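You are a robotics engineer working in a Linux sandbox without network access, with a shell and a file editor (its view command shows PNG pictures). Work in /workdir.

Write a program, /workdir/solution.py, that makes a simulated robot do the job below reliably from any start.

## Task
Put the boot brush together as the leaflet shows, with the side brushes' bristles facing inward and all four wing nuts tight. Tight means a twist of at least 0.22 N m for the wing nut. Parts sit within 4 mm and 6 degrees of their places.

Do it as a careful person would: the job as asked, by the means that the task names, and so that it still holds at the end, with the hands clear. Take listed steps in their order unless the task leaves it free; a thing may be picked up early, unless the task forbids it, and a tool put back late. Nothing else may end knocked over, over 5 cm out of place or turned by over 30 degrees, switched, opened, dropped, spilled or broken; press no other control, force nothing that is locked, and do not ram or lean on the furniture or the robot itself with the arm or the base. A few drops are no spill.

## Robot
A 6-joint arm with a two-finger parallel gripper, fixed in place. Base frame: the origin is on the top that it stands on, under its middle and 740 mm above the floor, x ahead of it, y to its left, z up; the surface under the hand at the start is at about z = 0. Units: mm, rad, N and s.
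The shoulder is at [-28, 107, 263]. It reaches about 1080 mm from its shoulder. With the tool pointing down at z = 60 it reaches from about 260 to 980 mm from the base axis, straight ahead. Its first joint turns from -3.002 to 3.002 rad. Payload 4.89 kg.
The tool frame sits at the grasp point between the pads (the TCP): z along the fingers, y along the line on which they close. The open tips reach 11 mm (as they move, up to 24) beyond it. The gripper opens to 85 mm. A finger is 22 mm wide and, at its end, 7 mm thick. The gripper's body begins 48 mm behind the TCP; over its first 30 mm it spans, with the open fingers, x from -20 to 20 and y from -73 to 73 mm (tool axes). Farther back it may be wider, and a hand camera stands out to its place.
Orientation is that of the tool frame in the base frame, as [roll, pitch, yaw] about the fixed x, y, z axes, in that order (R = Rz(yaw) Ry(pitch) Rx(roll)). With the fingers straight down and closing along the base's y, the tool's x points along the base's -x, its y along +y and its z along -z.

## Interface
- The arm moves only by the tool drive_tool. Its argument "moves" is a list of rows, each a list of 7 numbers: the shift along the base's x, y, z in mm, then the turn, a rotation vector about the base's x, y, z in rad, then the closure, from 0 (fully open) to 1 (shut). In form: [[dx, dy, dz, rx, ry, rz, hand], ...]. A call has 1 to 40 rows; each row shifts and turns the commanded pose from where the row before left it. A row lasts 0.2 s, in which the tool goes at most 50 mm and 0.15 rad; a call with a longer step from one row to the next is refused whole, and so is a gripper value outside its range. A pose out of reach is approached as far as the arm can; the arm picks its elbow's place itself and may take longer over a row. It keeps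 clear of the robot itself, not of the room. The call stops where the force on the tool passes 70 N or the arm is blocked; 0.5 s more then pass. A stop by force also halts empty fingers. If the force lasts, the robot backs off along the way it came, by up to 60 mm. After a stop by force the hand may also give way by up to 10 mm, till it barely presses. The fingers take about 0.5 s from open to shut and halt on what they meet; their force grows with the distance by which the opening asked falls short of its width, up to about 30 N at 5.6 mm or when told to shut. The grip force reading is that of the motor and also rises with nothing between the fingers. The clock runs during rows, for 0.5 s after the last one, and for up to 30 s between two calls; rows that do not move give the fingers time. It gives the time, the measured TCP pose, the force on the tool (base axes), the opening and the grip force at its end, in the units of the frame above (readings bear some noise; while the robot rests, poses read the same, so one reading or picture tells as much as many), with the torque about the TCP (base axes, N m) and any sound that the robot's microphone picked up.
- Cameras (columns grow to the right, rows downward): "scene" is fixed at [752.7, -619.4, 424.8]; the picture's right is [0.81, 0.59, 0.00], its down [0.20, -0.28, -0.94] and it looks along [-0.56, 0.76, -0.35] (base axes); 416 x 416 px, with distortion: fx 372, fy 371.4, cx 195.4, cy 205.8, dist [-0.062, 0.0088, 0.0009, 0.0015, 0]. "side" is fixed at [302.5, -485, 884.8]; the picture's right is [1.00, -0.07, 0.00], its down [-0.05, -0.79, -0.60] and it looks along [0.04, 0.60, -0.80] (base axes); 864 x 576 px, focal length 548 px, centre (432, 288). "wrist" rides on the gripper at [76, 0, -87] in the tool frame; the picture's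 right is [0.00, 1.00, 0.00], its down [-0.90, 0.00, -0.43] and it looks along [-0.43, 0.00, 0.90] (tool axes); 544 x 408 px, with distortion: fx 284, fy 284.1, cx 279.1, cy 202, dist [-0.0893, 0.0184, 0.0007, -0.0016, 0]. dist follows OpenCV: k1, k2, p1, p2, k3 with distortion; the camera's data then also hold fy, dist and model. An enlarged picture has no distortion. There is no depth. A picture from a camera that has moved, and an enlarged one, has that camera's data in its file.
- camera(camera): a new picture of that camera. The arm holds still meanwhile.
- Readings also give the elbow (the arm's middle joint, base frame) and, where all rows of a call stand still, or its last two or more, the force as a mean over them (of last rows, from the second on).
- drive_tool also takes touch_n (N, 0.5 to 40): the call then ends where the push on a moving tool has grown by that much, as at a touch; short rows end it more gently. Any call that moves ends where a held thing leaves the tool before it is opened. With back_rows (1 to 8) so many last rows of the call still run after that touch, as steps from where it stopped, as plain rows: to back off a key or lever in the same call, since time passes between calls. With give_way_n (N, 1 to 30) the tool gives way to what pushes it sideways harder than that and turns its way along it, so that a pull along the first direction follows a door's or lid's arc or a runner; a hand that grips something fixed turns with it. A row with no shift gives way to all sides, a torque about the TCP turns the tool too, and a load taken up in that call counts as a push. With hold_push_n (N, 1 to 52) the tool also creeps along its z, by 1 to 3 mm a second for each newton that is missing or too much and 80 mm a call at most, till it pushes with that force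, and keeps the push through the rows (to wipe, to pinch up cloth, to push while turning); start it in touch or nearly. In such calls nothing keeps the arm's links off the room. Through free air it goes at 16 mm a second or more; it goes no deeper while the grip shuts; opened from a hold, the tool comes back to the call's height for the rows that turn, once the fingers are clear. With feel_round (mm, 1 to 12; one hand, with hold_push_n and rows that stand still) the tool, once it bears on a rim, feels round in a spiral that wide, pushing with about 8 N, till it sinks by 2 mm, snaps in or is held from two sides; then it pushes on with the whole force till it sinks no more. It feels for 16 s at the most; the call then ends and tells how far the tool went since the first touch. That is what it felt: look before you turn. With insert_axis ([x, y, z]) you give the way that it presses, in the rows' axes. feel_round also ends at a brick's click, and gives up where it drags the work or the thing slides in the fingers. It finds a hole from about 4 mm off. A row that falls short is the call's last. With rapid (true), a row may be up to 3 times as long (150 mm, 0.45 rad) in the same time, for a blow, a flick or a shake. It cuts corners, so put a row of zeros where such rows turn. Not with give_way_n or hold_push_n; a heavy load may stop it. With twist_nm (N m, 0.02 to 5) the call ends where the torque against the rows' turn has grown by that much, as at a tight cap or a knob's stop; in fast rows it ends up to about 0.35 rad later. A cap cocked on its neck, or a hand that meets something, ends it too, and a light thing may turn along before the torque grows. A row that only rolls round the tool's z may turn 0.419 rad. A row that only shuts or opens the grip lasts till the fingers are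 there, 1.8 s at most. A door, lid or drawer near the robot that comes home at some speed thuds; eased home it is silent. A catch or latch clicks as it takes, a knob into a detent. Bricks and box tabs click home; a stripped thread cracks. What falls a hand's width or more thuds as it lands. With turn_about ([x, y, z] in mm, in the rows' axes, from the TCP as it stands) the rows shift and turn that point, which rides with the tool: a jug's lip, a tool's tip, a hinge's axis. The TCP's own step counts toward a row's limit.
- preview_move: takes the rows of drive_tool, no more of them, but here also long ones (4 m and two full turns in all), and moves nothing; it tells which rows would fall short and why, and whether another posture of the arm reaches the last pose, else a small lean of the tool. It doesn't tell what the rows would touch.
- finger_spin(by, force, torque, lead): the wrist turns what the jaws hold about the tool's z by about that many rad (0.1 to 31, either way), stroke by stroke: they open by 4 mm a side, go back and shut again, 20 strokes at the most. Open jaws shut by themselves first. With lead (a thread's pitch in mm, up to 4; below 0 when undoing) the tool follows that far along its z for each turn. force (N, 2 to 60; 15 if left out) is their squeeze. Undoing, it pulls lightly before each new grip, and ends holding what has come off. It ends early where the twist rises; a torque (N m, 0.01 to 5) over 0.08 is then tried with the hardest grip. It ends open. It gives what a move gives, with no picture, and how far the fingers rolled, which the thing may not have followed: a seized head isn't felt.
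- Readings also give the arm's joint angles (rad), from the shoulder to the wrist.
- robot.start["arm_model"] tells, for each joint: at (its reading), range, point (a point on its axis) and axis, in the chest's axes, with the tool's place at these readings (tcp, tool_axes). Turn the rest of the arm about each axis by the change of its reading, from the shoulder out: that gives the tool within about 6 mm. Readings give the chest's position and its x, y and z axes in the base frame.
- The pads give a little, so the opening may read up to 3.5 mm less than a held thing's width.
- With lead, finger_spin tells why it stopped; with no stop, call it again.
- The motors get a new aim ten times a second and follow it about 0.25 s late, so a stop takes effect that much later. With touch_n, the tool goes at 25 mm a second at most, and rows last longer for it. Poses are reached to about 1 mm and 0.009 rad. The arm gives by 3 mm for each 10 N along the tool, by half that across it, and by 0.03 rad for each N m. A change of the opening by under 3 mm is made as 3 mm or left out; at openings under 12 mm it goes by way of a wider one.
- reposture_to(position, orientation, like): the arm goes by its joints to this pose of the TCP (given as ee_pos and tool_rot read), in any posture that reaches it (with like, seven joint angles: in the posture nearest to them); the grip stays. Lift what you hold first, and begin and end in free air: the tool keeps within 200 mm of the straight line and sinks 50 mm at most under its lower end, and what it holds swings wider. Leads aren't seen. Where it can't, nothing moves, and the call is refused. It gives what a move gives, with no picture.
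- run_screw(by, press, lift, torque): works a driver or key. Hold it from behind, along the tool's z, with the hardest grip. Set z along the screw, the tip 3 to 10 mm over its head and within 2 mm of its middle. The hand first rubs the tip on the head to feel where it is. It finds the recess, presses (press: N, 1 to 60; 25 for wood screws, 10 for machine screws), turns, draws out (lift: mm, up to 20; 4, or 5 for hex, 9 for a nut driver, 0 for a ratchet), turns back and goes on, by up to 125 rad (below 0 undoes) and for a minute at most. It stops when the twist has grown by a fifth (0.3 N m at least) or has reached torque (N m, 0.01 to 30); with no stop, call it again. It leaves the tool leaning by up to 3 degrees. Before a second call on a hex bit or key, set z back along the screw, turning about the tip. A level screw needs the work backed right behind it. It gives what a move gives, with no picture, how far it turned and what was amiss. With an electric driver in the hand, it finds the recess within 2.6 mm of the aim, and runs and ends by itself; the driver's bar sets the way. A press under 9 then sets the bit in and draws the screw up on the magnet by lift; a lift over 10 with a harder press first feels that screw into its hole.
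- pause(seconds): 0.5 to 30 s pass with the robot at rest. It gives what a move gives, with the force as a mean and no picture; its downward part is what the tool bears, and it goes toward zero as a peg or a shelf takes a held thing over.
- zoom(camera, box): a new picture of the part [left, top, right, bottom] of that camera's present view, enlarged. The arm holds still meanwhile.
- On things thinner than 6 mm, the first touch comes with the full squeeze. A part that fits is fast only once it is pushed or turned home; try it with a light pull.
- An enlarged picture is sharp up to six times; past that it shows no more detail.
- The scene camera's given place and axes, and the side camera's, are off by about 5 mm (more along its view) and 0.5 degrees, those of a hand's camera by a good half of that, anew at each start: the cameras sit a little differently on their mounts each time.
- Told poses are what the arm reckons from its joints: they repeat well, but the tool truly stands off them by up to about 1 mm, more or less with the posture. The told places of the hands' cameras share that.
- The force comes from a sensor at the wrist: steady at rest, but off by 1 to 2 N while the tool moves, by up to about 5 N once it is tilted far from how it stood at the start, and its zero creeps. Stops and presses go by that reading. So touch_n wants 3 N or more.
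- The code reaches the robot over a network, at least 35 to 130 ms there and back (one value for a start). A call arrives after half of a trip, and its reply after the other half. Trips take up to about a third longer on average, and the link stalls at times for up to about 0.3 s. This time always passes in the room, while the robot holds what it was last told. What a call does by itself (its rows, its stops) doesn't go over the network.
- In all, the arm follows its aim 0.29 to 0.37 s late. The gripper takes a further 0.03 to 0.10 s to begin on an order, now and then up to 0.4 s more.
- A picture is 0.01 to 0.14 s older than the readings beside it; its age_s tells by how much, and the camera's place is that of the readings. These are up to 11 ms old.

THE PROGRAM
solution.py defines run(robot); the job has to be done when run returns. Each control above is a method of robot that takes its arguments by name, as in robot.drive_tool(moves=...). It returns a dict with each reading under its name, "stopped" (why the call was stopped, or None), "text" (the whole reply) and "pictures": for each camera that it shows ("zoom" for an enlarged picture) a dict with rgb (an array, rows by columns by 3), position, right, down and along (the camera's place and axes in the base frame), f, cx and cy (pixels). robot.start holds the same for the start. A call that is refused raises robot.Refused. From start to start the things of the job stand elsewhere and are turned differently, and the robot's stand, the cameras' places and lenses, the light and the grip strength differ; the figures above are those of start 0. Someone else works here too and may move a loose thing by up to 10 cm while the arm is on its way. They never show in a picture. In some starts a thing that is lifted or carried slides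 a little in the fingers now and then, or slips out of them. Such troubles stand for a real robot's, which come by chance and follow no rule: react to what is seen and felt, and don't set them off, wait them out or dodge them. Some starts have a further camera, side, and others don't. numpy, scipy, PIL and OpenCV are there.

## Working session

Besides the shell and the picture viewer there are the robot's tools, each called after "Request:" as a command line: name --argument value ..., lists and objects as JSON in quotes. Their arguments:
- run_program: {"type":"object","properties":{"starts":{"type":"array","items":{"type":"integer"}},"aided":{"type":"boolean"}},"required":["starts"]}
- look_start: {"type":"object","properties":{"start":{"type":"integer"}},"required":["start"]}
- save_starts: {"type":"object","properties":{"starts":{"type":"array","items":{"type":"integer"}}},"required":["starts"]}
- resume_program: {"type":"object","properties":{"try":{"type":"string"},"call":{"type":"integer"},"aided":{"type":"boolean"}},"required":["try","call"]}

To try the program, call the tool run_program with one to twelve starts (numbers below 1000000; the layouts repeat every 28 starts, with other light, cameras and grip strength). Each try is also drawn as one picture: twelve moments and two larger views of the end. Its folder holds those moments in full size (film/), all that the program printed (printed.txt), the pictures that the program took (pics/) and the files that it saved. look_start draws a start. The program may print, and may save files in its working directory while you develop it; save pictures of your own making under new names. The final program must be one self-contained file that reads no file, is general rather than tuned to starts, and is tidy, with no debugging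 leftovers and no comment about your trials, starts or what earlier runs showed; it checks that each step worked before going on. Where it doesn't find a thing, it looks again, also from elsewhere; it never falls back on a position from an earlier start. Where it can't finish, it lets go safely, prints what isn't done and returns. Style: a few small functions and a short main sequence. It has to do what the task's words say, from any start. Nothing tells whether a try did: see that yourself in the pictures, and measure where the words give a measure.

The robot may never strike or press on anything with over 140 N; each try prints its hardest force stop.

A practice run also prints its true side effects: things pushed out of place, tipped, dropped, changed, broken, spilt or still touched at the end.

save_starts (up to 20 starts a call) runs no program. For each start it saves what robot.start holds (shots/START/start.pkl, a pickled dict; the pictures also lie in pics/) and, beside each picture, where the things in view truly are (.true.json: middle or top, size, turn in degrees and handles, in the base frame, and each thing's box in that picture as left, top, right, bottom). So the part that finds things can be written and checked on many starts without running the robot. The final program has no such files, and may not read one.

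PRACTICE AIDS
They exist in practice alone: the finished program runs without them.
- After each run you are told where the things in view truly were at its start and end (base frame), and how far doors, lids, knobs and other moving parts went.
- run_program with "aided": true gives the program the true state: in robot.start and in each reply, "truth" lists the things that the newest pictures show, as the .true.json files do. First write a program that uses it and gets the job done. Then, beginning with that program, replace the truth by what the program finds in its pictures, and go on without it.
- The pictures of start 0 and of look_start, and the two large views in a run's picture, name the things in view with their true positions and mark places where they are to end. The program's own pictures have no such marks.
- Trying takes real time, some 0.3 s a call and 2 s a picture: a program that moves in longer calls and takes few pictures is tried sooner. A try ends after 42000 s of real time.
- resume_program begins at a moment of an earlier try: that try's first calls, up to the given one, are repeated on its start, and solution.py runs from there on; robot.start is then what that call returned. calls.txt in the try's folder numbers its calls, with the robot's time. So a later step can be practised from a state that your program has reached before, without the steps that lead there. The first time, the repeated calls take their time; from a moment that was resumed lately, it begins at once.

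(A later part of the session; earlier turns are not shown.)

```bash
cd /workdir; ls; ls src dev runs; wc -l src/*; cat src/s1_geometry.py src/s2_models.py
```

```text
dev
pics
runs
shots
solution.py
src
start0
dev:
bound.pkl
build.py
cal.py
dims.py
dims2.py
dims3.py
dv.py
e1.py
e2.py
e3.py
e4.py
e5.py
e6.py
e7.py
e8.py
e9.py
hook.py
lay.py
lg.sh
lib0.py
lib1.py
m.png
m1.png
m2.png
mkstate.py
mont.py
mounts.pkl
nutfit.pkl
reach.py
rect.py
shots.py
st.py
state.py
sv.py
t1.py
t2.py
t3.py
t4.py
tru.py
vis.py

runs:
003_start0
004_start0
005_start5
006_start0
007_start1
007_start16
007_start19
007_start24
007_start6
008_start0
009_start0
010_start0
011_start0
012_start0
013_start0
014_start1
014_start11
014_start16
014_start19
014_start2
014_start24
014_start3
014_start4
014_start6
014_start9

src:
s1_geometry.py
s2_models.py
s3_vision.py
s4_arm.py
s5_bench.py
s6_handling.py
s7_nuts.py
s8_main.py
   86 src/s1_geometry.py
  117 src/s2_models.py
  170 src/s3_vision.py
  130 src/s4_arm.py
  169 src/s5_bench.py
  193 src/s6_handling.py
  115 src/s7_nuts.py
   44 src/s8_main.py
 1024 total
"""Assembles the boot brush.

The hand camera finds every part by matching a model of its edges. Poses are 4 x 4 matrices in the base
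frame; lengths are in mm, angles in rad. The plate's frame has x along its long side, y away from the
scraper pins and z = 0 at its underside.
"""
from itertools import product
from types import SimpleNamespace

import cv2
import numpy as np
from numpy import pi
from numpy.linalg import inv, norm
from scipy.spatial.transform import Rotation


# ---------------------------------------------------------------- geometry

def frame(x=0.0, y=0.0, z=0.0, yaw=0.0, pitch=0.0, roll=0.0):
    pose = np.eye(4)
    pose[:3, :3] = Rotation.from_euler("xyz", [roll, pitch, yaw]).as_matrix()
    pose[:3, 3] = x, y, z
    return pose


def nudge(change):
    """The pose for a shift and a rotation vector."""
    pose = frame(*change[:3])
    pose[:3, :3] = Rotation.from_rotvec(change[3:]).as_matrix()
    return pose


def apply(pose, points):
    return np.asarray(points, float) @ pose[:3, :3].T + pose[:3, 3]


def unit(vectors):
    return vectors / np.maximum(norm(vectors, axis=-1, keepdims=True), 1e-9)


def step_between(start, end):
    """Shift and rotation vector, in base axes, that lead from one pose to another."""
    turn = Rotation.from_matrix(end[:3, :3] @ start[:3, :3].T).as_rotvec()
    return np.r_[end[:3, 3] - start[:3, 3], turn]


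def stepped(pose, step):
    moved = nudge(step) @ pose
    moved[:3, 3] = pose[:3, 3] + step[:3]
    return moved


def raised(pose, by):
    return frame(z=by) @ pose


def distance(first, second):
    return norm(first[:3, 3] - second[:3, 3])


def tilt(pose):
    return np.arccos(np.clip(pose[2, 2], -1, 1))


def box(x, y, z):
    """A box between these bounds, as the matrix that maps the cube from -1 to 1 onto it."""
    bounds = np.array([x, y, z], float)
    return frame(*bounds.mean(1)) @ np.diag([*np.ptp(bounds, axis=1) / 2, 1])


def corners(boxes):
    return (boxes @ np.array(list(product((-1, 1), (-1, 1), (-1, 1), (1,)))).T)[:, :3].swapaxes(1, 2).reshape(-1, 3)


def faces(block):
    planes = np.c_[np.vstack([np.eye(3), -np.eye(3)]), -np.ones(6)] @ inv(block)
    return planes / norm(planes[:, :3], axis=1, keepdims=True)


def clearance(first, second):
    """For each of the first boxes, its least gap to the second ones along a separating axis."""
    a, b = np.broadcast_arrays(first[:, None, :3].swapaxes(2, 3), second[None, :, :3].swapaxes(2, 3))
    crossed = np.cross(unit(a[:, :, :3, None]), unit(b[:, :, None, :3])).reshape(*a.shape[:2], 9, 3)
    axes = unit(np.concatenate([a[:, :, :3], b[:, :, :3], crossed + 1e-6], 2))
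    spans = np.abs(axes @ np.concatenate([a[:, :, :3], b[:, :, :3], b[:, :, 3:] - a[:, :, 3:]], 2).swapaxes(2, 3))
    return (spans[..., 6] - spans[..., :6].sum(-1)).max(2).min(1)
from s1_geometry import *
# ---------------------------------------------------------------- models of the parts and the hand

BOARD_TOP = 9.0
PLATE_TOP = 8.0
STUD_TOP = 117.0
STUDS = list(product((-105, 105), (-33, 63)))
PINS = [(x, y, STUD_TOP) for x, y in STUDS] + [(-105, 15, 19), (105, 15, 19), (-60, -72.5, 33), (60, -72.5, 33)]
DOWN = frame(pitch=pi)


def circle(radius, x=0.0, y=0.0, sides=24):
    angles = np.arange(sides) * 2 * pi / sides
    return np.c_[x + radius * np.cos(angles), y + radius * np.sin(angles)]


def rectangle(length, width):
    return np.array([[1, 1], [-1, 1], [-1, -1], [1, -1]]) * [length / 2, width / 2]


class Shape:
    """A rigid thing: sampled edges to match, convex solids that hide edges, and boxes to keep clear of.

    A row of `edges` holds a point, the tangent, the normals of the two faces, whether the edge shows
    only as an outline, and its weight.
    """

    def __init__(self, name, boxes, **facts):
        self.name, self.boxes = name, np.array(boxes)
        self.edges, self.solids = np.zeros((0, 14)), []
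        vars(self).update(facts)

    def add_prism(self, polygon, low, high, weights, pose=np.eye(4), spacing=4.0, solid=True):
        """The weights are those of the top rim, the bottom rim and the upright outlines."""
        following = np.roll(polygon, -1, 0)
        normals = np.c_[unit(following - polygon)[:, ::-1] * [1, -1], np.zeros(len(polygon))] * solid
        up, rows = np.array([0, 0, 1]), []
        for a, b, normal, previous in zip(polygon, following, normals, np.roll(normals, 1, 0)):
            lines = [((*a, high), (*b, high), up, normal, 0), ((*a, low), (*b, low), -up, normal, 0),
                     ((*a, low), (*a, high), previous, normal, 1)]
            for (start, end, first, second, outline), weight in zip(lines, weights):
                start, end = apply(pose, [start, end])
                count = max(1, round(norm(end - start) / spacing)) if weight else 0
                rows += [[*start + (end - start) * (k + 0.5) / count, *unit(end - start),
                          *pose[:3, :3] @ first, *pose[:3, :3] @ second, outline, weight] for k in range(count)]
        self.edges = np.vstack([self.edges, *rows])
        if solid:
            sides = np.c_[normals, -(normals[:, :2] * polygon).sum(1)]
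            self.solids.append(np.vstack([sides, [0, 0, 1, -high], [0, 0, -1, low]]) @ inv(pose))
        return self


def make_bar(name, size, hole, bristles=(), **facts):
    """A bar along x with two upright holes; its frame lies on its underside, midway between them."""
    length, width, height = size
    body = box((-length / 2, length / 2), (-width / 2, width / 2), (0, height))
    bar = Shape(name, [body, *bristles], height=height, hole=hole, rests=[np.eye(4)], **facts)
    bar.add_prism(rectangle(length - 0.3, width - 0.3), 0.3, height - 0.2, (1, 0.3, 0.5))
    for x in (-hole, hole):
        bar.add_prism(circle(4.9, x, sides=16), 0, height, (1.5, 1.5, 0), solid=False)
    bar.solids += [faces(block) for block in bristles]
    return bar


def make_nut():
    """The wings spread along y; the frame lies on the underside of the hub."""
    nut = Shape("wing nut", [box((-8.3, 8.3), (-8.3, 8.3), (0, 12.5)), box((-1.8, 1.8), (-20.3, 20.3), (4.5, 20.5))],
                height=12.5, hole=0, count=4, grip=(-20.3, 20.3), rests=[np.eye(4), frame(z=8.3, pitch=pi / 2)])
    nut.add_prism(circle(8.3, sides=36), 0.3, 12.2, (1, 1, 1), spacing=1.5)
    nut.add_prism(circle(4.4), 0, 12.5, (1, 1, 0), solid=False)
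    wing = np.array([(8.3, 3), (13.7, 4.5), (20.3, 13), (20, 19.5), (17.65, 20.5), (13.7, 20.2), (8.3, 12.85)])
    for yaw in (-pi / 2, pi / 2):
        nut.add_prism(wing, -1.75, 1.75, (1, 1, 1), frame(yaw=yaw, roll=pi / 2), spacing=1.5)
    return nut


def make_plate():
    posts = [box((x - 4, x + 4), (y - 4, y + 4), (0, top)) for x, y, top in PINS]
    plate = Shape("plate", [box((-135, 135), (-87, 87), (0, PLATE_TOP)), *posts], height=PLATE_TOP, rests=[np.eye(4)])
    plate.add_prism(rectangle(270, 174), 0, 6.3, (1, 0, 0), spacing=6)
    for x, y, top in PINS:
        plate.add_prism(circle(3, x, y, 20), top - 1, top, (1, 0, 0))
        plate.add_prism(circle(3.9, x, y, 48), 6.6, top - 2, (0, 0, 1), spacing=6)
    return plate


def make_leaflet():
    panel = frame(y=-96, roll=-pi / 6) @ box((-210, 210), (0, 150), (0, 306))
    return Shape("leaflet", [panel]).add_prism(np.array([(-96, 0), (96, 0), (57, 265)]), -210, 210, (1, 1, 1),
                                               frame(yaw=pi / 2, roll=pi / 2), spacing=8)


PLATE = make_plate()
LEAFLET = make_leaflet()
SOLE = make_bar("sole brush", (234, 36, 14), 105, [box((-86, 86), (-15, 15), (14, 38))],
                count=3, grip=(-15, 15), tips=(17, 24))
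RAIL = make_bar("spacer rail", (136, 28, 30), 48, count=2, grip=(-14, 14), tips=(16, 25))
SIDE = make_bar("side brush", (136, 24, 45), 48, [box((-62, 62), (12, 42), (4, 41))],
                count=2, grip=(-12, 42), tips=(18, 29))
TOP = make_bar("top bar", (136, 28, 12), 48, count=2, grip=(-14, 14), tips=(2.5,))
SCRAPER = make_bar("mud scraper bar", (150, 16, 40), 60, count=1, grip=(-8, 8), tips=(18, 26))
NUT = make_nut()
KINDS = (SOLE, RAIL, SIDE, TOP, SCRAPER, NUT)


def fingertip(gap):
    """How far the fingertips reach beyond the TCP at this opening."""
    return np.sqrt(57.5 ** 2 - (gap / 2 - 5.5) ** 2) - 33.3


def hand_boxes(gap):
    """The hand in the tool frame: the two pads first, then their links, the body and the camera."""
    pad, tip = gap / 2, fingertip(gap)
    finger = [box((-11, 11), (pad, pad + 7), (tip - 38, tip)), box((-8, 8), (pad + 7, pad + 13.5), (tip - 39, tip - 15)),
              box((-18, 18), (pad + 1, pad + 31), (tip - 66, tip - 34)), box((-20, 20), (0, 63 + pad / 4), (-86, -46))]
    fingers = [frame(yaw=yaw) @ block for block in finger for yaw in (0, pi)]
    return np.array([*fingers, box((-38, 38), (-42, 42), (-170, -76)), box((38, 100), (-20, 20), (-125, -78))])
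```

```bash
cd /workdir; cat src/s3_vision.py src/s4_arm.py
```

```text
from s2_models import *
# ---------------------------------------------------------------- vision

class View:
    """A picture of the hand camera. `mount` corrects the camera's told pose."""

    def __init__(self, picture, tool, gap, mount):
        self.picture, self.tool = picture, tool
        self.told = np.eye(4)
        self.told[:3] = np.c_[picture["right"], picture["down"], picture["along"], picture["position"]]
        self.camera = self.told @ mount
        self.image = cv2.GaussianBlur(picture["rgb"].astype(np.float32), (0, 0), 0.7)
        self.hand = [faces(tool @ block) - [0, 0, 0, 2] for block in hand_boxes(gap)[:-1]]

    @property
    def eye(self):
        return self.camera[:3, 3]

    def project(self, points):
        lens, local = self.picture, apply(inv(self.camera), points)
        x, y = (np.clip(local[..., k] / np.maximum(local[..., 2], 1), -1.5, 1.5) for k in (0, 1))
        k1, k2, p1, p2, _ = lens.get("dist", np.zeros(5))
        r2 = x * x + y * y
        gain = 1 + k1 * r2 + k2 * r2 * r2
        x, y = x * gain + 2 * p1 * x * y + p2 * (r2 + 2 * x * x), y * gain + p1 * (r2 + 2 * y * y) + 2 * p2 * x * y
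        return np.stack([lens["cx"] + lens["f"] * x, lens["cy"] + lens.get("fy", lens["f"]) * y], -1) - 0.5

    def shows(self, points, solids=()):
        pixels = self.project(points)
        inside = ((pixels > 3) & (pixels < np.array(self.image.shape[1::-1]) - 4)).all(-1)
        inside[inside] = ~hidden(points[inside], self.eye, [*self.hand, *solids])
        return inside

    def sample(self, pixels):
        return cv2.remap(self.image, pixels.astype(np.float32), None, cv2.INTER_LINEAR, borderMode=cv2.BORDER_REPLICATE)


def hidden(points, eye, solids):
    covered = np.zeros(len(points), bool)
    for planes in solids:
        outside = points @ planes[:, :3].T + planes[:, 3] + 0.3
        rate = (eye - points) @ planes[:, :3].T + 1e-9
        enters, leaves = np.where(rate < 0, -outside / rate, 0), np.where(rate > 0, -outside / rate, 1)
        covered |= np.maximum(enters.max(1), 0) < np.minimum(leaves.min(1), 1)
    return covered


def solids_of(parts):
    return [planes @ inv(part.pose) for part in parts for planes in part.shape.solids]


def facing_edges(shape, eye):
    edges = shape.edges
    first, second = (((eye - edges[:, :3]) * edges[:, k:k + 3]).sum(1) > 0 for k in (6, 9))
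    edges = edges[np.where(edges[:, 12] > 0, first != second, first | second)]
    return edges[~hidden(edges[:, :3], eye, shape.solids)]


def match_edges(view, shape, pose, reach, solids):
    """Pairs each visible model edge point with the clearest picture edge within `reach` mm across it."""
    edges = facing_edges(shape, apply(inv(pose), view.eye))
    points = apply(pose, edges[:, :3])
    pixels = view.project(points)
    along = view.project(points + 0.5 * edges[:, 3:6] @ pose[:3, :3].T) - pixels
    scale = view.picture["f"] / norm(points - view.eye, axis=1)
    keep = view.shows(points, solids) & (norm(along, axis=1) > 0.15 * scale)
    if not keep.any():
        return None
    edges, pixels, along, scale = edges[keep], pixels[keep], unit(along[keep]), scale[keep]
    across = along[:, ::-1] * [1, -1]
    span = max(1.5, reach * np.median(scale))
    offsets = np.arange(-np.ceil(span) - 1, np.ceil(span) + 1.1, 0.5)
    aside = (along * np.clip(scale / 4, 0.7, 2)[:, None])[:, None]
    lanes = [view.sample(pixels[:, None] + offsets[:, None] * across[:, None] + k * aside) for k in (-1, 0, 1)]
    profile = sum(lanes) / 3
    level = profile.mean((1, 2))[:, None] + 25
    slope = norm(profile[:, 3:] - profile[:, :-3], axis=2) / level
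    clutter = norm(lanes[2] - lanes[0], axis=2)[:, 3:-2] / level
    before, peak, after, offsets = slope[:, :-2], slope[:, 1:-1], slope[:, 2:], offsets[1:-4] + 0.75
    clear = np.maximum(peak - 0.7 * clutter, 0)
    strength = clear ** 2 / (clear ** 2 + 0.06 ** 2) * (peak >= before) * (peak > after)
    best = np.arange(len(edges)), (strength * peak ** 0.3 * np.exp(-(offsets / span) ** 2)).argmax(1)
    between = np.clip((before - after) / np.minimum(before - 2 * peak + after, -1e-9), -1, 1)[best] / 4
    return SimpleNamespace(view=view, points=edges[:, :3], across=across, scale=scale, weight=edges[:, 13],
                           target=pixels + (offsets[best[1]] + between)[:, None] * across, strength=strength[best])


def fit(views, shape, guess, spread, reach=4.0, others=(), mount=None):
    """Moves the shape onto the edges in the views; given a mount, corrects that as well.

    `spread` tells how far each of the six pose values, in the shape's axes, may be off.
    Returns the pose, the share of edges that were found, and the mount.
    """
    spread = np.array(spread if mount is None else [*spread, 3, 3, 3, 0.006, 0.006, 0.006], float)
    change, solids = np.zeros(len(spread)), solids_of(others)

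    def posed(change):
        for view in views if mount is not None else ():
            view.camera = view.told @ mount @ nudge(change[6:])
        return guess @ nudge(change[:6])

    def misfit(change):
        pose = posed(change)
        return np.concatenate([((m.view.project(apply(pose, m.points)) - m.target) * m.across).sum(1) / m.scale
                               for m in matches])

    for reach in np.geomspace(reach, 0.5, 4 + int(2 * np.log(reach))):
        matches = [m for view in views if (m := match_edges(view, shape, posed(change), reach, solids))]
        if sum(len(m.points) for m in matches) < 12:
            return SimpleNamespace(pose=guess, quality=0.0, mount=mount)
        weight, strength, scale = (np.concatenate([vars(m)[key] for m in matches]) for key in ("weight", "strength", "scale"))
        noise, error = np.hypot(0.12, 0.4 / scale), misfit(change)
        slopes = np.stack([(misfit(change + probe) - error) / 1e-4 for probe in np.eye(len(spread)) * 1e-4], 1)
        step = np.zeros(len(spread))
        for _ in range(6):
            trust = weight * strength / (1 + ((error + slopes @ step) / np.maximum(reach / 2, 2 * noise)) ** 2) ** 2
            pull = slopes.T * trust / (4 * noise) ** 2
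            step = np.linalg.solve(pull @ slopes + np.diag(spread ** -2), -pull @ error - change / spread ** 2)
        change = change + step
    quality = np.average(strength * np.exp(-((error + slopes @ step) / (3 * noise)) ** 2), weights=weight)
    return SimpleNamespace(pose=posed(change), quality=quality, mount=None if mount is None else mount @ nudge(change[6:]))


class EdgeMap:
    """What several views show of an area, seen from straight above at a range of heights."""

    CELL = 2.0

    def __init__(self, views, area, size):
        self.views, self.area, self.layers = views, area, {}
        self.x, self.y = np.meshgrid(*(np.arange(-length / 2, length / 2, self.CELL) for length in size))

    def layer(self, height):
        """Edge directions at this height, as doubled angles in complex numbers."""
        if height not in self.layers:
            grid, total, weights = apply(self.area, np.dstack([self.x, self.y, 0 * self.x + height])), 0, 0
            for view in self.views:
                shown = view.shows(grid[::4, ::4].reshape(-1, 3)).reshape(grid[::4, ::4, 0].shape).astype(np.float32)
                weight = cv2.resize(cv2.erode(shown, None), self.x.shape[::-1]) * unit(view.eye - grid)[..., 2] ** 6
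                down, right = np.gradient(np.log(view.sample(view.project(grid)) + 25), axis=(0, 1))
                doubled = ((right + 1j * down) ** 2).sum(2)
                total, weights = total + weight * doubled / (abs(doubled) + 0.05 ** 2), weights + weight
            self.layers[height] = total / (weights + 0.03)
        return self.layers[height]

    def candidates(self, shape, rest):
        """Poses, best first, at which both halves of the shape's upper outline find edges."""
        edges = facing_edges(shape, apply(inv(rest), [0, 0, 1e5]))
        points, tangents = apply(rest, edges[:, :3]), edges[:, 3:6] @ rest[:3, :3].T
        level = 3 * np.bincount((points[:, 2] / 3 + 0.5).astype(int)).argmax()
        keep = (abs(points[:, 2] - level) < 10) & (abs(tangents[:, 2]) < 0.8)
        spots, normals = ((v[:, 0] + 1j * v[:, 1])[keep] for v in (points / self.CELL, 1j * unit(tangents[:, :2])))
        upper = spots.imag > spots.imag.mean()
        layers = np.array([self.layer(level + rise) for rise in (-9, -6, -3, 0, 3)])
        field, half = np.take_along_axis(layers, abs(layers).argmax(0)[None], 0)[0], int(abs(spots).max()) + 2
        field = np.pad(np.dstack([field.real, field.imag]).astype(np.float32), ((half, half), (half, half), (0, 0)))
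        field = cv2.GaussianBlur(field, (0, 0), 0.6)

        def score(yaw, chosen):
            turned, template = spots[chosen] * np.exp(1j * yaw) + half * (1 + 1j), np.zeros((2 * half + 1,) * 2, complex)
            np.add.at(template, (turned.imag.round().astype(int), turned.real.round().astype(int)),
                      (normals[chosen] * np.exp(1j * yaw)) ** 2 / len(turned))
            return cv2.matchTemplate(field, np.dstack([template.real, template.imag]).astype(np.float32), cv2.TM_CCORR)

        yaws = np.arange(0, 2 * pi if tilt(rest) else pi, min(0.15, 1.6 / half))
        scores = np.array([np.minimum(score(yaw, upper), score(yaw, ~upper)) for yaw in yaws])
        best, which = scores.max(0), scores.argmax(0)
        peaks = map(tuple, np.argwhere((best == cv2.dilate(best, np.ones((9, 9)))) & (best > 0.2)))
        return [(best[at], self.area @ frame(self.x[at], self.y[at], 0, yaws[which[at]]) @ rest)
                for at in sorted(peaks, key=lambda at: -best[at])]
from s3_vision import *
# ---------------------------------------------------------------- the arm

SHOULDER = np.array([60.0, 0.0, 263.0])
ROBOT_BODY = np.array([box((-120, 152), (-210, 135), (0, 100)), box((-5, 125), (-65, 65), (0, 330))])
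NORMAL, FLIPPED = 1, -1


class Setback(Exception):
    """A step did not work; a fresh attempt may."""


def arm_state(tool, posture):
    """The six joint angles for this tool pose, and a frame at the wrist whose x leads to the fourth joint."""
    axis = tool[:3, 2]
    wrist = tool[:3, 3] - 242 * axis - SHOULDER
    swing = np.arctan2(wrist[1], wrist[0]) - np.arcsin(min(1, 134 / norm(wrist[:2])))
    ahead, left, up = frame(yaw=swing)[:3, :3].T
    link = posture * unit(np.cross(left, axis))
    out, rise = (wrist + 100 * link) @ ahead, (wrist + 100 * link) @ up
    span = np.clip(np.hypot(out, rise), 40, 816.9)
    elbow = np.arccos((span ** 2 - 425 ** 2 - 392 ** 2) / (2 * 425 * 392))
    lift = np.arctan2(out, rise) - np.arccos((425 ** 2 + span ** 2 - 392 ** 2) / (2 * 425 * span))
    bend = (lift + elbow - np.arctan2(link @ up, -link @ ahead) + 1.4) % (2 * pi) - 1.4
    roll = np.arctan2(np.cross(link, tool[:3, 0]) @ axis, link @ tool[:3, 0])
    joint = np.eye(4)
    joint[:3] = np.c_[link, left, np.cross(link, left), wrist + SHOULDER]
    return np.array([swing, lift, elbow, bend, posture * np.arccos(axis @ left), roll]), joint


def in_reach(tool, posture):
    (swing, lift, elbow, bend, wrist, roll), joint = arm_state(tool, posture)
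    meets_pole = swing > 0.55 and lift < -0.22
    return (abs(swing) < 2.9 and -1 < lift < 1.9 and 0.3 < elbow < 2.75 and -1.13 < bend < 4.7 and 0.25 < abs(wrist) < 2.9
            and abs(roll) < 3.02 and norm((joint[:3, 3] - SHOULDER)[:2]) > 150 and not meets_pole)


def wrist_boxes(tool, posture):
    return np.array([tool @ box((-42, 42), (-42, 42), (-290, -170)),
                     arm_state(tool, posture)[1] @ box((55, 145), (-180, 50), (-45, 45))])


def straight(start, end, stride=40.0):
    step = step_between(start, end)
    count = int(max(norm(step[:3]) / stride, norm(step[3:]) / 0.13)) + 1
    return [stepped(start, step * k / count) for k in range(1, count + 1)]


def arc(start, end, posture, inward):
    """A swing about the first joint, drawn inward on its way, that turns the last joint within its range."""
    change = arm_state(end, posture)[0] - arm_state(start, posture)[0]
    spin = change[0] - change[5]
    rest = step_between(start, frame(yaw=-spin) @ end)[3:]
    first, last = (np.array([np.arctan2(y, x), np.hypot(x, y), z]) for x, y, z in (p[:3, 3] - SHOULDER for p in (start, end)))
    length = norm((last - first) * [max(first[1], last[1]), 1, 1]) + pi * inward
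    count, path = int(max(length / 40, (abs(spin) + norm(rest)) / 0.13)) + 1, []
    for share in np.arange(1, count + 1) / count:
        angle, radius, height = first + (last - first) * share - [0, inward * np.sin(pi * share), 0]
        path.append(frame(yaw=spin * share) @ nudge([0, 0, 0, *rest * share]) @ start)
        path[-1][:3, 3] = SHOULDER + [radius * np.cos(angle), radius * np.sin(angle), height]
    return path


class Arm:
    """The robot's controls in terms of poses. `aim` is the commanded pose, `pose` the measured one."""

    def __init__(self, robot):
        self.robot, self.opening = robot, 85.0
        self.read(robot.start)
        self.aim = self.pose

    def read(self, reply):
        self.pose = frame(*reply["ee_pos"], *reply["tool_rot"][::-1])
        self.posture = NORMAL if reply["joint angles"][5] > 0 else FLIPPED
        self.gap, self.twist, self.stopped = reply["finger_gap"], reply["wrist_torque"][2], reply["stopped"]
        return reply

    def rows(self, path):
        closure = float(np.clip(1 - self.opening / 85, 0, 1))
        return [[*step_between(start, end).tolist(), closure] for start, end in zip([self.aim, *path], path)]

    def can_follow(self, path):
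        path = path[::-(len(path) // 40 + 1)][::-1]
        return "every row is in reach" in self.robot.preview_move(moves=self.rows(path))["text"]

    def follow(self, path, **stops):
        """Drives along the path; tells whether it came to the end."""
        for begin in range(0, len(path), 40):
            piece = path[begin:begin + 40]
            reply = self.read(self.robot.drive_tool(moves=self.rows(piece), **stops))
            self.aim = piece[-1]
            if self.stopped or "out of reach" in reply["text"]:
                self.aim = self.pose
                return False
        return True

    def run(self, path, **stops):
        if not self.follow(path, **stops):
            raise Setback(f"a move ended early ({self.stopped or 'out of reach'})")

    def move(self, goal, **stops):
        self.run(straight(self.aim, goal), **stops)

    def feel(self, goal, force):
        """Moves slowly toward the goal; tells whether it met something on the way."""
        return not self.follow(straight(self.aim, goal, 4.0), touch_n=force)

    def settle(self, goal, lever=20.0, within=0.4):
        """Corrects the aim until the measured pose is true to the goal at `lever` mm from the TCP."""
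        self.move(goal)
        for _ in range(6):
            error = step_between(self.pose, goal)
            if norm(error[:2]) + lever * max(0, abs(error[5]) - 0.003) < within and abs(error[2]) < 1:
                return
            self.move(stepped(self.aim, 0.7 * error))

    def grip(self, opening):
        self.opening = opening
        self.follow([self.aim])
        return self.gap

    def roll(self, angle, sink=0.0, stride=0.4, **stops):
        """Turns the tool about its own z, clockwise from above, while it sinks; tells whether it came to the end."""
        count = int(abs(angle) / stride) + 1
        return self.follow([self.aim @ frame(z=sink * k / count, yaw=angle * k / count) for k in range(1, count + 1)], **stops)

    def flip(self):
        angles = np.insert(arm_state(self.aim, -self.posture)[0], 2, 0)
        self.read(self.robot.reposture_to(position=self.aim[:3, 3].tolist(), like=angles.tolist(),
                                          orientation=Rotation.from_matrix(self.aim[:3, :3]).as_euler("xyz").tolist()))
```

```bash
cd /workdir; cat src/s5_bench.py src/s6_handling.py
```

```text
from s4_arm import *
# ---------------------------------------------------------------- knowing the bench and moving over it

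LOOSE = (10, 10, 6, 0.15, 0.1, 0.2)
HAND_MARGINS = np.array([0, 0, 0, 0, 2, 2, 3, 3, 4, 4, 10, 10])


class Part:
    def __init__(self, shape, pose):
        self.shape, self.pose = shape, pose

    @property
    def boxes(self):
        return self.pose @ self.shape.boxes

    @property
    def middle(self):
        return corners(self.boxes).mean(0)


class Bench:
    """Where everything is believed to be, and the looks and moves that keep clear of it."""

    def __init__(self, robot):
        self.arm, self.mount = Arm(robot), np.eye(4)
        self.plate = self.leaflet = self.held = self.grasp = self.origin = None
        self.loose, self.fitted = [], []
        self.lens = self.look()

    def things(self, without=None):
        return [part for part in (self.plate, self.leaflet, *self.fitted, *self.loose) if part not in (None, without)]

    def obstacles(self, without=None):
        floor = [box((-900, 1200), (-1200, 1200), (-50, -1.5))]
        if self.plate:
            floor.append(self.plate.pose @ box((-385, 385), (-195, 115), (-BOARD_TOP, -1.5)))
        if not self.leaflet:
            floor.append(box((-900, 1200), (-1200, 1200), (0, 150)))
        return np.concatenate([floor, *(part.boxes for part in self.things(without))])

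    def room(self, tool, gap, posture, obstacles):
        """How far hand and wrist stay from the obstacles and the robot's body, beyond their own margins."""
        boxes = np.concatenate([tool @ hand_boxes(gap), wrist_boxes(tool, posture)])
        return min((clearance(boxes, obstacles) - HAND_MARGINS).min(), clearance(boxes, ROBOT_BODY).min() - 8)

    def is_open_air(self, tool, posture, obstacles):
        if not in_reach(tool, posture) or self.room(tool, self.arm.opening, posture, obstacles) < 10:
            return False
        return not self.held or clearance(tool @ inv(self.grasp) @ self.held.shape.boxes, np.r_[obstacles, ROBOT_BODY]).min() > 12

    def route(self, goal):
        """Up, across and down to the goal, as low as is clear; None if there is no such way."""
        arm, obstacles = self.arm, self.obstacles(self.held)
        for inward, height in product((0, 60, 130), (110, 150, 180, 210, 250, 300, 380)):
            up, over = (raised(pose, max(0, height - pose[2, 3])) for pose in (arm.aim, goal))
            across = arc(up, over, arm.posture, inward)
            if all(self.is_open_air(pose, arm.posture, obstacles) for pose in [up, *across][::-1]):
                path = straight(arm.aim, up) + across + straight(over, goal)
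                if arm.can_follow(path):
                    return path
        return None

    def travel(self, goal):
        path = self.route(goal)
        if not path:
            raise Setback("there is no clear way")
        self.arm.run(path)

    def adopt(self, posture):
        """Changes the wrist's posture, in free air well away from the leaflet."""
        if posture != self.arm.posture:
            x, y = (self.plate.pose[:3, 3] - SHOULDER)[:2]
            beside = frame(*SHOULDER[:2], yaw=max(np.arctan2(y, x) - 0.8, -0.8))
            self.travel(beside @ frame(340, 0, 250, pi / 2) @ DOWN)
            self.arm.flip()

    def look(self, at=None, zoom=1):
        """A picture of the hand camera, if need be enlarged around a point."""
        arm = self.arm
        if zoom == 1:
            return View(arm.robot.camera(camera="wrist")["pictures"]["wrist"], arm.pose, arm.gap, self.mount)
        size = np.array(self.lens.image.shape[1::-1])
        middle = self.lens.project(apply(self.lens.tool @ inv(arm.pose), at))
        corner = np.clip(middle - size / zoom / 2, 0, size - size / zoom)
        reply = arm.robot.zoom(camera="wrist", box=np.r_[corner, corner + size / zoom].astype(int).tolist())
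        return View(reply["pictures"]["zoom"], arm.pose, arm.gap, self.mount)

    def view_from_above(self, point, away, heading, period=pi):
        """Brings the camera over a point, as near to the heading and as straight above as the arm allows."""
        choices = sorted(product(np.arange(-4, 4) * pi / 4, (0.18, 0, 0.35, -0.2, 0.55, -0.4)),
                         key=lambda c: abs(np.sin(c[0] * pi / period)) + 2.5 * abs(c[1] - 0.18))
        goals = [frame(*point, heading + turn, lean) @ frame(x=60 - 0.18 * away, z=away) @ DOWN for turn, lean in choices]
        for posture in (self.arm.posture, -self.arm.posture):
            obstacles = self.obstacles()
            for goal in [goal for goal in goals if self.is_open_air(goal, posture, obstacles)][:6]:
                self.adopt(posture)
                if path := self.route(goal):
                    return self.arm.run(path)
        raise Setback("there is no place to look from")


def find_plate(bench):
    """Finds the plate from high up, then fits it and the hand camera's mount to views from all sides."""
    arm = bench.arm
    arm.move(raised(arm.aim, max(0, 380 - arm.aim[2, 3])))
    for turn in (0.2, -0.4, 0.8, -1.0, 1.4):
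        arm.run(arc(arm.aim, frame(yaw=turn) @ frame(410, 0, 460, 0, 0.3) @ DOWN, arm.posture, 0))
        views = [bench.look()]
        found = EdgeMap(views, frame(yaw=turn) @ frame(400, 0, BOARD_TOP + 3), (560, 900)).candidates(PLATE, np.eye(4))
        fits = [fit(views, PLATE, pose @ frame(z=-3, yaw=yaw), (10, 10, 3, 0.01, 0.01, 0.1), 8)
                for _, pose in found[:3] for yaw in (0, pi)]
        if fits and (best := max(fits, key=lambda f: f.quality)).quality > 0.55:
            break
    else:
        raise Setback("the plate is not to be seen")
    bench.plate = Part(PLATE, frame(*best.pose[:2, 3], BOARD_TOP, heading_of(best.pose)))
    return views


def heading_of(pose):
    return np.arctan2(pose[1, 0], pose[0, 0])


def find_leaflet(bench, views):
    guesses = [bench.plate.pose @ frame(x, y, -BOARD_TOP) for x in range(-140, 200, 20) for y in (226, 242)]
    best = max((fit(views, LEAFLET, guess, (20, 15, 1, 0.001, 0.001, 0.06), 12) for guess in guesses), key=lambda f: f.quality)
    if best.quality < 0.5:
        best.pose = bench.plate.pose @ frame(0, 225, -BOARD_TOP) @ np.diag([2.0, 1, 1, 1])
    bench.leaflet = Part(LEAFLET, best.pose)


def calibrate(bench, views):
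    plate = bench.plate
    for turn, x in ((pi / 2, 0), (0, -40), (-pi / 2, 0), (pi, 40)):
        bench.view_from_above(apply(plate.pose, [x, 0, 0]), 240, heading_of(plate.pose) + turn, 2 * pi)
        views = [*views, bench.look()]
    result = fit(views, PLATE, plate.pose, (8, 8, 0.3, 0.001, 0.001, 0.02), 9, mount=bench.mount)
    if result.quality < 0.55:
        raise Setback("the plate does not match its pictures")
    plate.pose, bench.mount, bench.lens = result.pose, result.mount, views[-1]


def with_bristles_seen(views, pose):
    """Of a side brush's pose and its half turn, the one that has the black bristles on its +y side."""
    def brightness(pose):
        points = apply(pose, list(product(range(-54, 55, 6), range(16, 33, 4), [38])))
        return np.median(np.concatenate([view.sample(view.project(points)[None])[0].sum(1)[view.shows(points)] for view in views]))
    return min((pose, pose @ frame(yaw=pi)), key=brightness)


def survey(bench):
    """Looks over the whole table and lists the loose parts."""
    plate, views = bench.plate.pose, []
    for x, y in ((-290, 90), (-290, -70), (-290, -230), (0, -150), (0, 30), (290, 90), (290, -70), (290, -230), (270, -360)):
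        bench.view_from_above(apply(plate, [x, y, 20]), 290, heading_of(plate) + pi / 2)
        views.append(bench.look())
    edge_map, found = EdgeMap(views, plate @ frame(0, -100), (960, 720)), []
    for shape in KINDS:
        for rest in shape.rests if shape.count > sum(part.shape is shape for part in bench.fitted) else ():
            for _, guess in edge_map.candidates(shape, rest)[:shape.count + 10]:
                result = fit(views, shape, with_bristles_seen(views, guess) if shape is SIDE else guess, LOOSE, 7)
                found.append((result.quality, Part(shape, result.pose)))
    bench.loose = []
    for quality, part in sorted(found, key=lambda item: -item[0]):
        wanted = part.shape.count > sum(other.shape is part.shape for other in bench.things())
        taken = np.concatenate([other.boxes for other in bench.things()])
        if wanted and quality > (0.4 if part.shape is NUT else 0.62) and clearance(part.boxes, taken).min() > -5:
            bench.loose.append(part)
    return views
from s5_bench import *
# ---------------------------------------------------------------- picking up and putting on

def width_of(shape):
    return shape.grip[1] - shape.grip[0]


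def bar_grasps(shape):
    """Tool poses in the bar's frame, best first, from which the hand camera sees one of the holes."""
    grasps = []
    for offset, turn, lean, tip in product(np.arange(-5, 6) * shape.hole / 7, (0, pi), (0, 0.2, 0.4, 0.6), shape.tips):
        height = tip + fingertip(width_of(shape)) * np.cos(lean) + 11 * np.sin(lean)
        grasp = frame(offset, np.mean(shape.grip), height, turn, lean) @ DOWN
        x, _, z = max(apply(inv(grasp), [[x, 0, shape.height] for x in (-shape.hole, shape.hole)]), key=lambda p: p[0])
        if 30 < x < 71 + 0.14 * (z + 87):
            grasps.append((abs(offset) / shape.hole + 1.5 * lean + (tip - shape.tips[0]) / 30, grasp))
    return [grasp for _, grasp in sorted(grasps, key=lambda item: item[0])]


def inspect(bench, part):
    """Measures a loose part in two close views."""
    views, heading = [], heading_of(part.pose) + pi / 2
    for sign in (-1, 1):
        if part.shape is NUT:
            bench.view_from_above(part.middle + sign * 45 * part.pose[:3, 1], 130, heading + pi / 2)
            views.append(bench.look(part.middle, 4))
        else:
            bench.view_from_above(part.middle + sign * (part.pose[:3, :2] @ [40, 20]), 150, heading)
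            views.append(bench.look())
    result = fit(views, part.shape, part.pose, LOOSE, 5, bench.things(part))
    if result.quality < (0.4 if part.shape is NUT else 0.55):
        raise Setback(f"the {part.shape.name} is no longer where it was")
    part.pose = with_bristles_seen(views, result.pose) if part.shape is SIDE else result.pose


def way_in(tool, rise):
    """The tool pose from which the open fingers come down onto a thing, square to their closing line."""
    closing = tool[:3, 1]
    return frame(*rise * unit([0, 0, 1] - closing[2] * closing)) @ tool


def choose_plan(bench, part, targets, grasps, most_roll=pi):
    """A grasp, opening and target with which the hand fits at both ends; None if there is none."""
    obstacles, width = bench.obstacles(part), width_of(part.shape)
    for (play, least), posture in product(((8, 1.5), (5, 0.5), (3, -0.5)), (bench.arm.posture, -bench.arm.posture)):
        def usable(tool, gap, least):
            return (all(in_reach(way_in(tool, rise), posture) for rise in (0, 60, max(60, 190 - tool[2, 3])))
                    and min(bench.room(tool, opening, posture, obstacles) for opening in (gap, width)) > least)

        plans = ((grasp, target) for grasp in grasps if usable(part.pose @ grasp, width + 2 * play, least)
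                 for target in targets if arm_state(target @ grasp, posture)[0][5] < most_roll and usable(target @ grasp, width + 4, 0))
        for _, (grasp, target) in zip(range(5), plans):
            bench.adopt(posture)
            bench.arm.grip(width + 2 * play)
            pick, place = part.pose @ grasp, target @ grasp
            if route := bench.route(way_in(pick, 50)):
                up, over = (raised(tool, max(0, 180 - tool[2, 3])) for tool in (pick, place))
                if bench.arm.can_follow([*route, pick, up, *arc(up, over, posture, 0), *straight(over, place)]):
                    bench.arm.run(route)
                    return grasp, target
    return None


def pick_up(bench, part, grasp):
    """From the pose above it: a last look, then feels down, grips and lifts."""
    arm, shape = bench.arm, part.shape
    view = bench.look(part.middle, 3 if shape is NUT else 1)
    result = fit([view], shape, part.pose, (1, 1, 1, 0.02, 0.02, 0.02), 2.5, bench.things(part))
    if result.quality < (0.3 if shape is NUT else 0.5):
        raise Setback(f"the {shape.name} has moved")
    part.pose = frame(z=part.pose[2, 3] - result.pose[2, 3]) @ result.pose
    tool = part.pose @ grasp
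    arm.settle(way_in(tool, 45), within=0.8)
    if arm.feel(tool, 5):
        if distance(arm.pose, tool) > 2.5:
            raise Setback(f"the fingers met something beside the {shape.name}")
        tool = raised(tool, arm.pose[2, 3] + 1 - tool[2, 3])
    arm.settle(tool, within=0.6)
    if abs(arm.grip(0) - width_of(shape)) > 3:
        raise Setback(f"the fingers missed the {shape.name}")
    bench.held, bench.grasp, bench.origin = part, inv(part.pose) @ arm.pose, part.pose
    bench.grasp[1, 3] = grasp[1, 3]
    arm.move(way_in(tool, 50))


def measure_hold(bench, view):
    """Finds how the held part sits in the fingers."""
    part = bench.held
    if abs(bench.arm.gap - width_of(part.shape)) > 3:
        raise Setback(f"the {part.shape.name} has slipped")
    result = fit([view], part.shape, view.tool @ inv(bench.grasp), (5, 1.5, 1, 0.01, 0.05, 0.02), 4)
    if result.quality < (0.3 if part.shape is NUT else 0.5):
        raise Setback(f"the {part.shape.name} has slid in the fingers")
    part.pose, bench.grasp = result.pose, inv(result.pose) @ view.tool


def measure_plate(bench, view):
    result = fit([view], PLATE, bench.plate.pose, (1.5, 1.5, 0.2, 0.0005, 0.0005, 0.004), 2.5, [bench.held, *bench.fitted])
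    if result.quality < 0.4:
        raise Setback("the plate has moved")
    bench.plate.pose = frame(*result.pose[:2, 3], BOARD_TOP, heading_of(result.pose))


def line_up(bench, seat):
    """Holds the part beside its studs, to see both in one picture."""
    for aside in sorted((-45, 45), key=lambda y: norm(apply(seat, [0, y, 0])[:2] - [0, -40])):
        beside = bench.plate.pose @ raised(seat, STUD_TOP + 18 - seat[2, 3]) @ frame(y=aside)
        if route := bench.route(beside @ bench.grasp):
            bench.arm.run(route)
            view = bench.look()
            measure_hold(bench, view)
            return measure_plate(bench, view)
    raise Setback("there is no clear way to the studs")


def slide_on(bench, seat):
    """Lowers the held bar over its two studs or pins until it rests on its seat."""
    arm, shape = bench.arm, bench.held.shape
    hole = apply(seat, [shape.hole, 0, 0])
    entry = min(PINS, key=lambda pin: norm(pin[:2] - hole[:2]))[2] - seat[2, 3]

    def tool(height, x=0.0, y=0.0, twist=0.0):
        return bench.plate.pose @ seat @ frame(x, y, height, twist / shape.hole) @ bench.grasp

    arm.move(tool(STUD_TOP + 18 - seat[2, 3]))
    arm.move(tool(entry + 18))
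    for search in [(0, 0, 0), (1.3, 0, 0), (-1.3, 0, 0), (0, 1.3, 0), (0, -1.3, 0), (0, 0, 1.3), (0, 0, -1.3)]:
        arm.settle(tool(entry + 3, *search), shape.hole)
        if not arm.feel(raised(arm.aim, -10), 12):
            break
    else:
        raise Setback(f"the {shape.name} does not find its studs")
    for force in (10, 20):
        arm.feel(raised(arm.aim, tool(-5)[2, 3] - arm.aim[2, 3]), force)
        if arm.pose[2, 3] < tool(2)[2, 3]:
            return
    raise Setback(f"the {shape.name} sticks on its studs")


def let_go(bench):
    arm, part = bench.arm, bench.held
    part.pose, bench.held = arm.pose @ inv(bench.grasp), None
    arm.grip(width_of(part.shape) + 4)
    arm.feel(way_in(arm.aim, 25), 15)
    arm.move(way_in(arm.aim, 35))


def set_down(bench, target):
    tool = target @ bench.grasp
    bench.travel(way_in(tool, 40))
    bench.arm.feel(way_in(tool, -3), 4)
    let_go(bench)


def free_places(bench, part, tilts=(0,)):
    """Poses on the board, nearest first, at which the part would stand well apart from the others."""
    others = np.concatenate([other.boxes for other in bench.things(part)])
    spots = [bench.plate.pose @ frame(x, y) for x in (-320, -260, -200, -70, 0, 70, 200, 260, 320) for y in (-155, -90, -20, 50)]
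    poses = [spot @ frame(z=8.3 * abs(np.sin(lean)), yaw=yaw * pi / 4, pitch=lean)
             for spot in sorted(spots, key=lambda spot: distance(spot, part.pose)) for lean in tilts for yaw in range(8)]
    return [pose for pose in poses if clearance(pose @ part.shape.boxes, others).min() > 25
            and 290 < norm((pose[:3, 3] - SHOULDER)[:2]) < 520]


def by_distance(bench, shape, seat):
    return sorted((part for part in bench.loose if part.shape is shape), key=lambda part: distance(part.pose, bench.plate.pose @ seat))


def confirm(bench, part, seat, view):
    """Counts the part as fitted if the view shows it on its seat."""
    target = bench.plate.pose @ seat
    result = fit([view], part.shape, target, (1, 1, 3, 0.01, 0.03, 0.02), 3, bench.fitted)
    if result.quality < (0.3 if part.shape is NUT else 0.45) or distance(result.pose, target) > 3.5:
        raise Setback(f"the {part.shape.name} is not on its seat")
    part.pose = target
    bench.loose.remove(part)
    bench.fitted.append(part)


def fit_bar(bench, shape, seats):
    """Takes the nearest bar of this kind to its seat, which may be listed both ways round."""
    for part in by_distance(bench, shape, seats[0]):
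        inspect(bench, part)
        if plan := choose_plan(bench, part, [bench.plate.pose @ seat for seat in seats], bar_grasps(shape)):
            break
    else:
        raise Setback(f"no {shape.name} can be taken")
    seat = inv(bench.plate.pose) @ plan[1]
    pick_up(bench, part, plan[0])
    line_up(bench, seat)
    slide_on(bench, seat)
    let_go(bench)
    confirm(bench, part, seat, bench.look())
```

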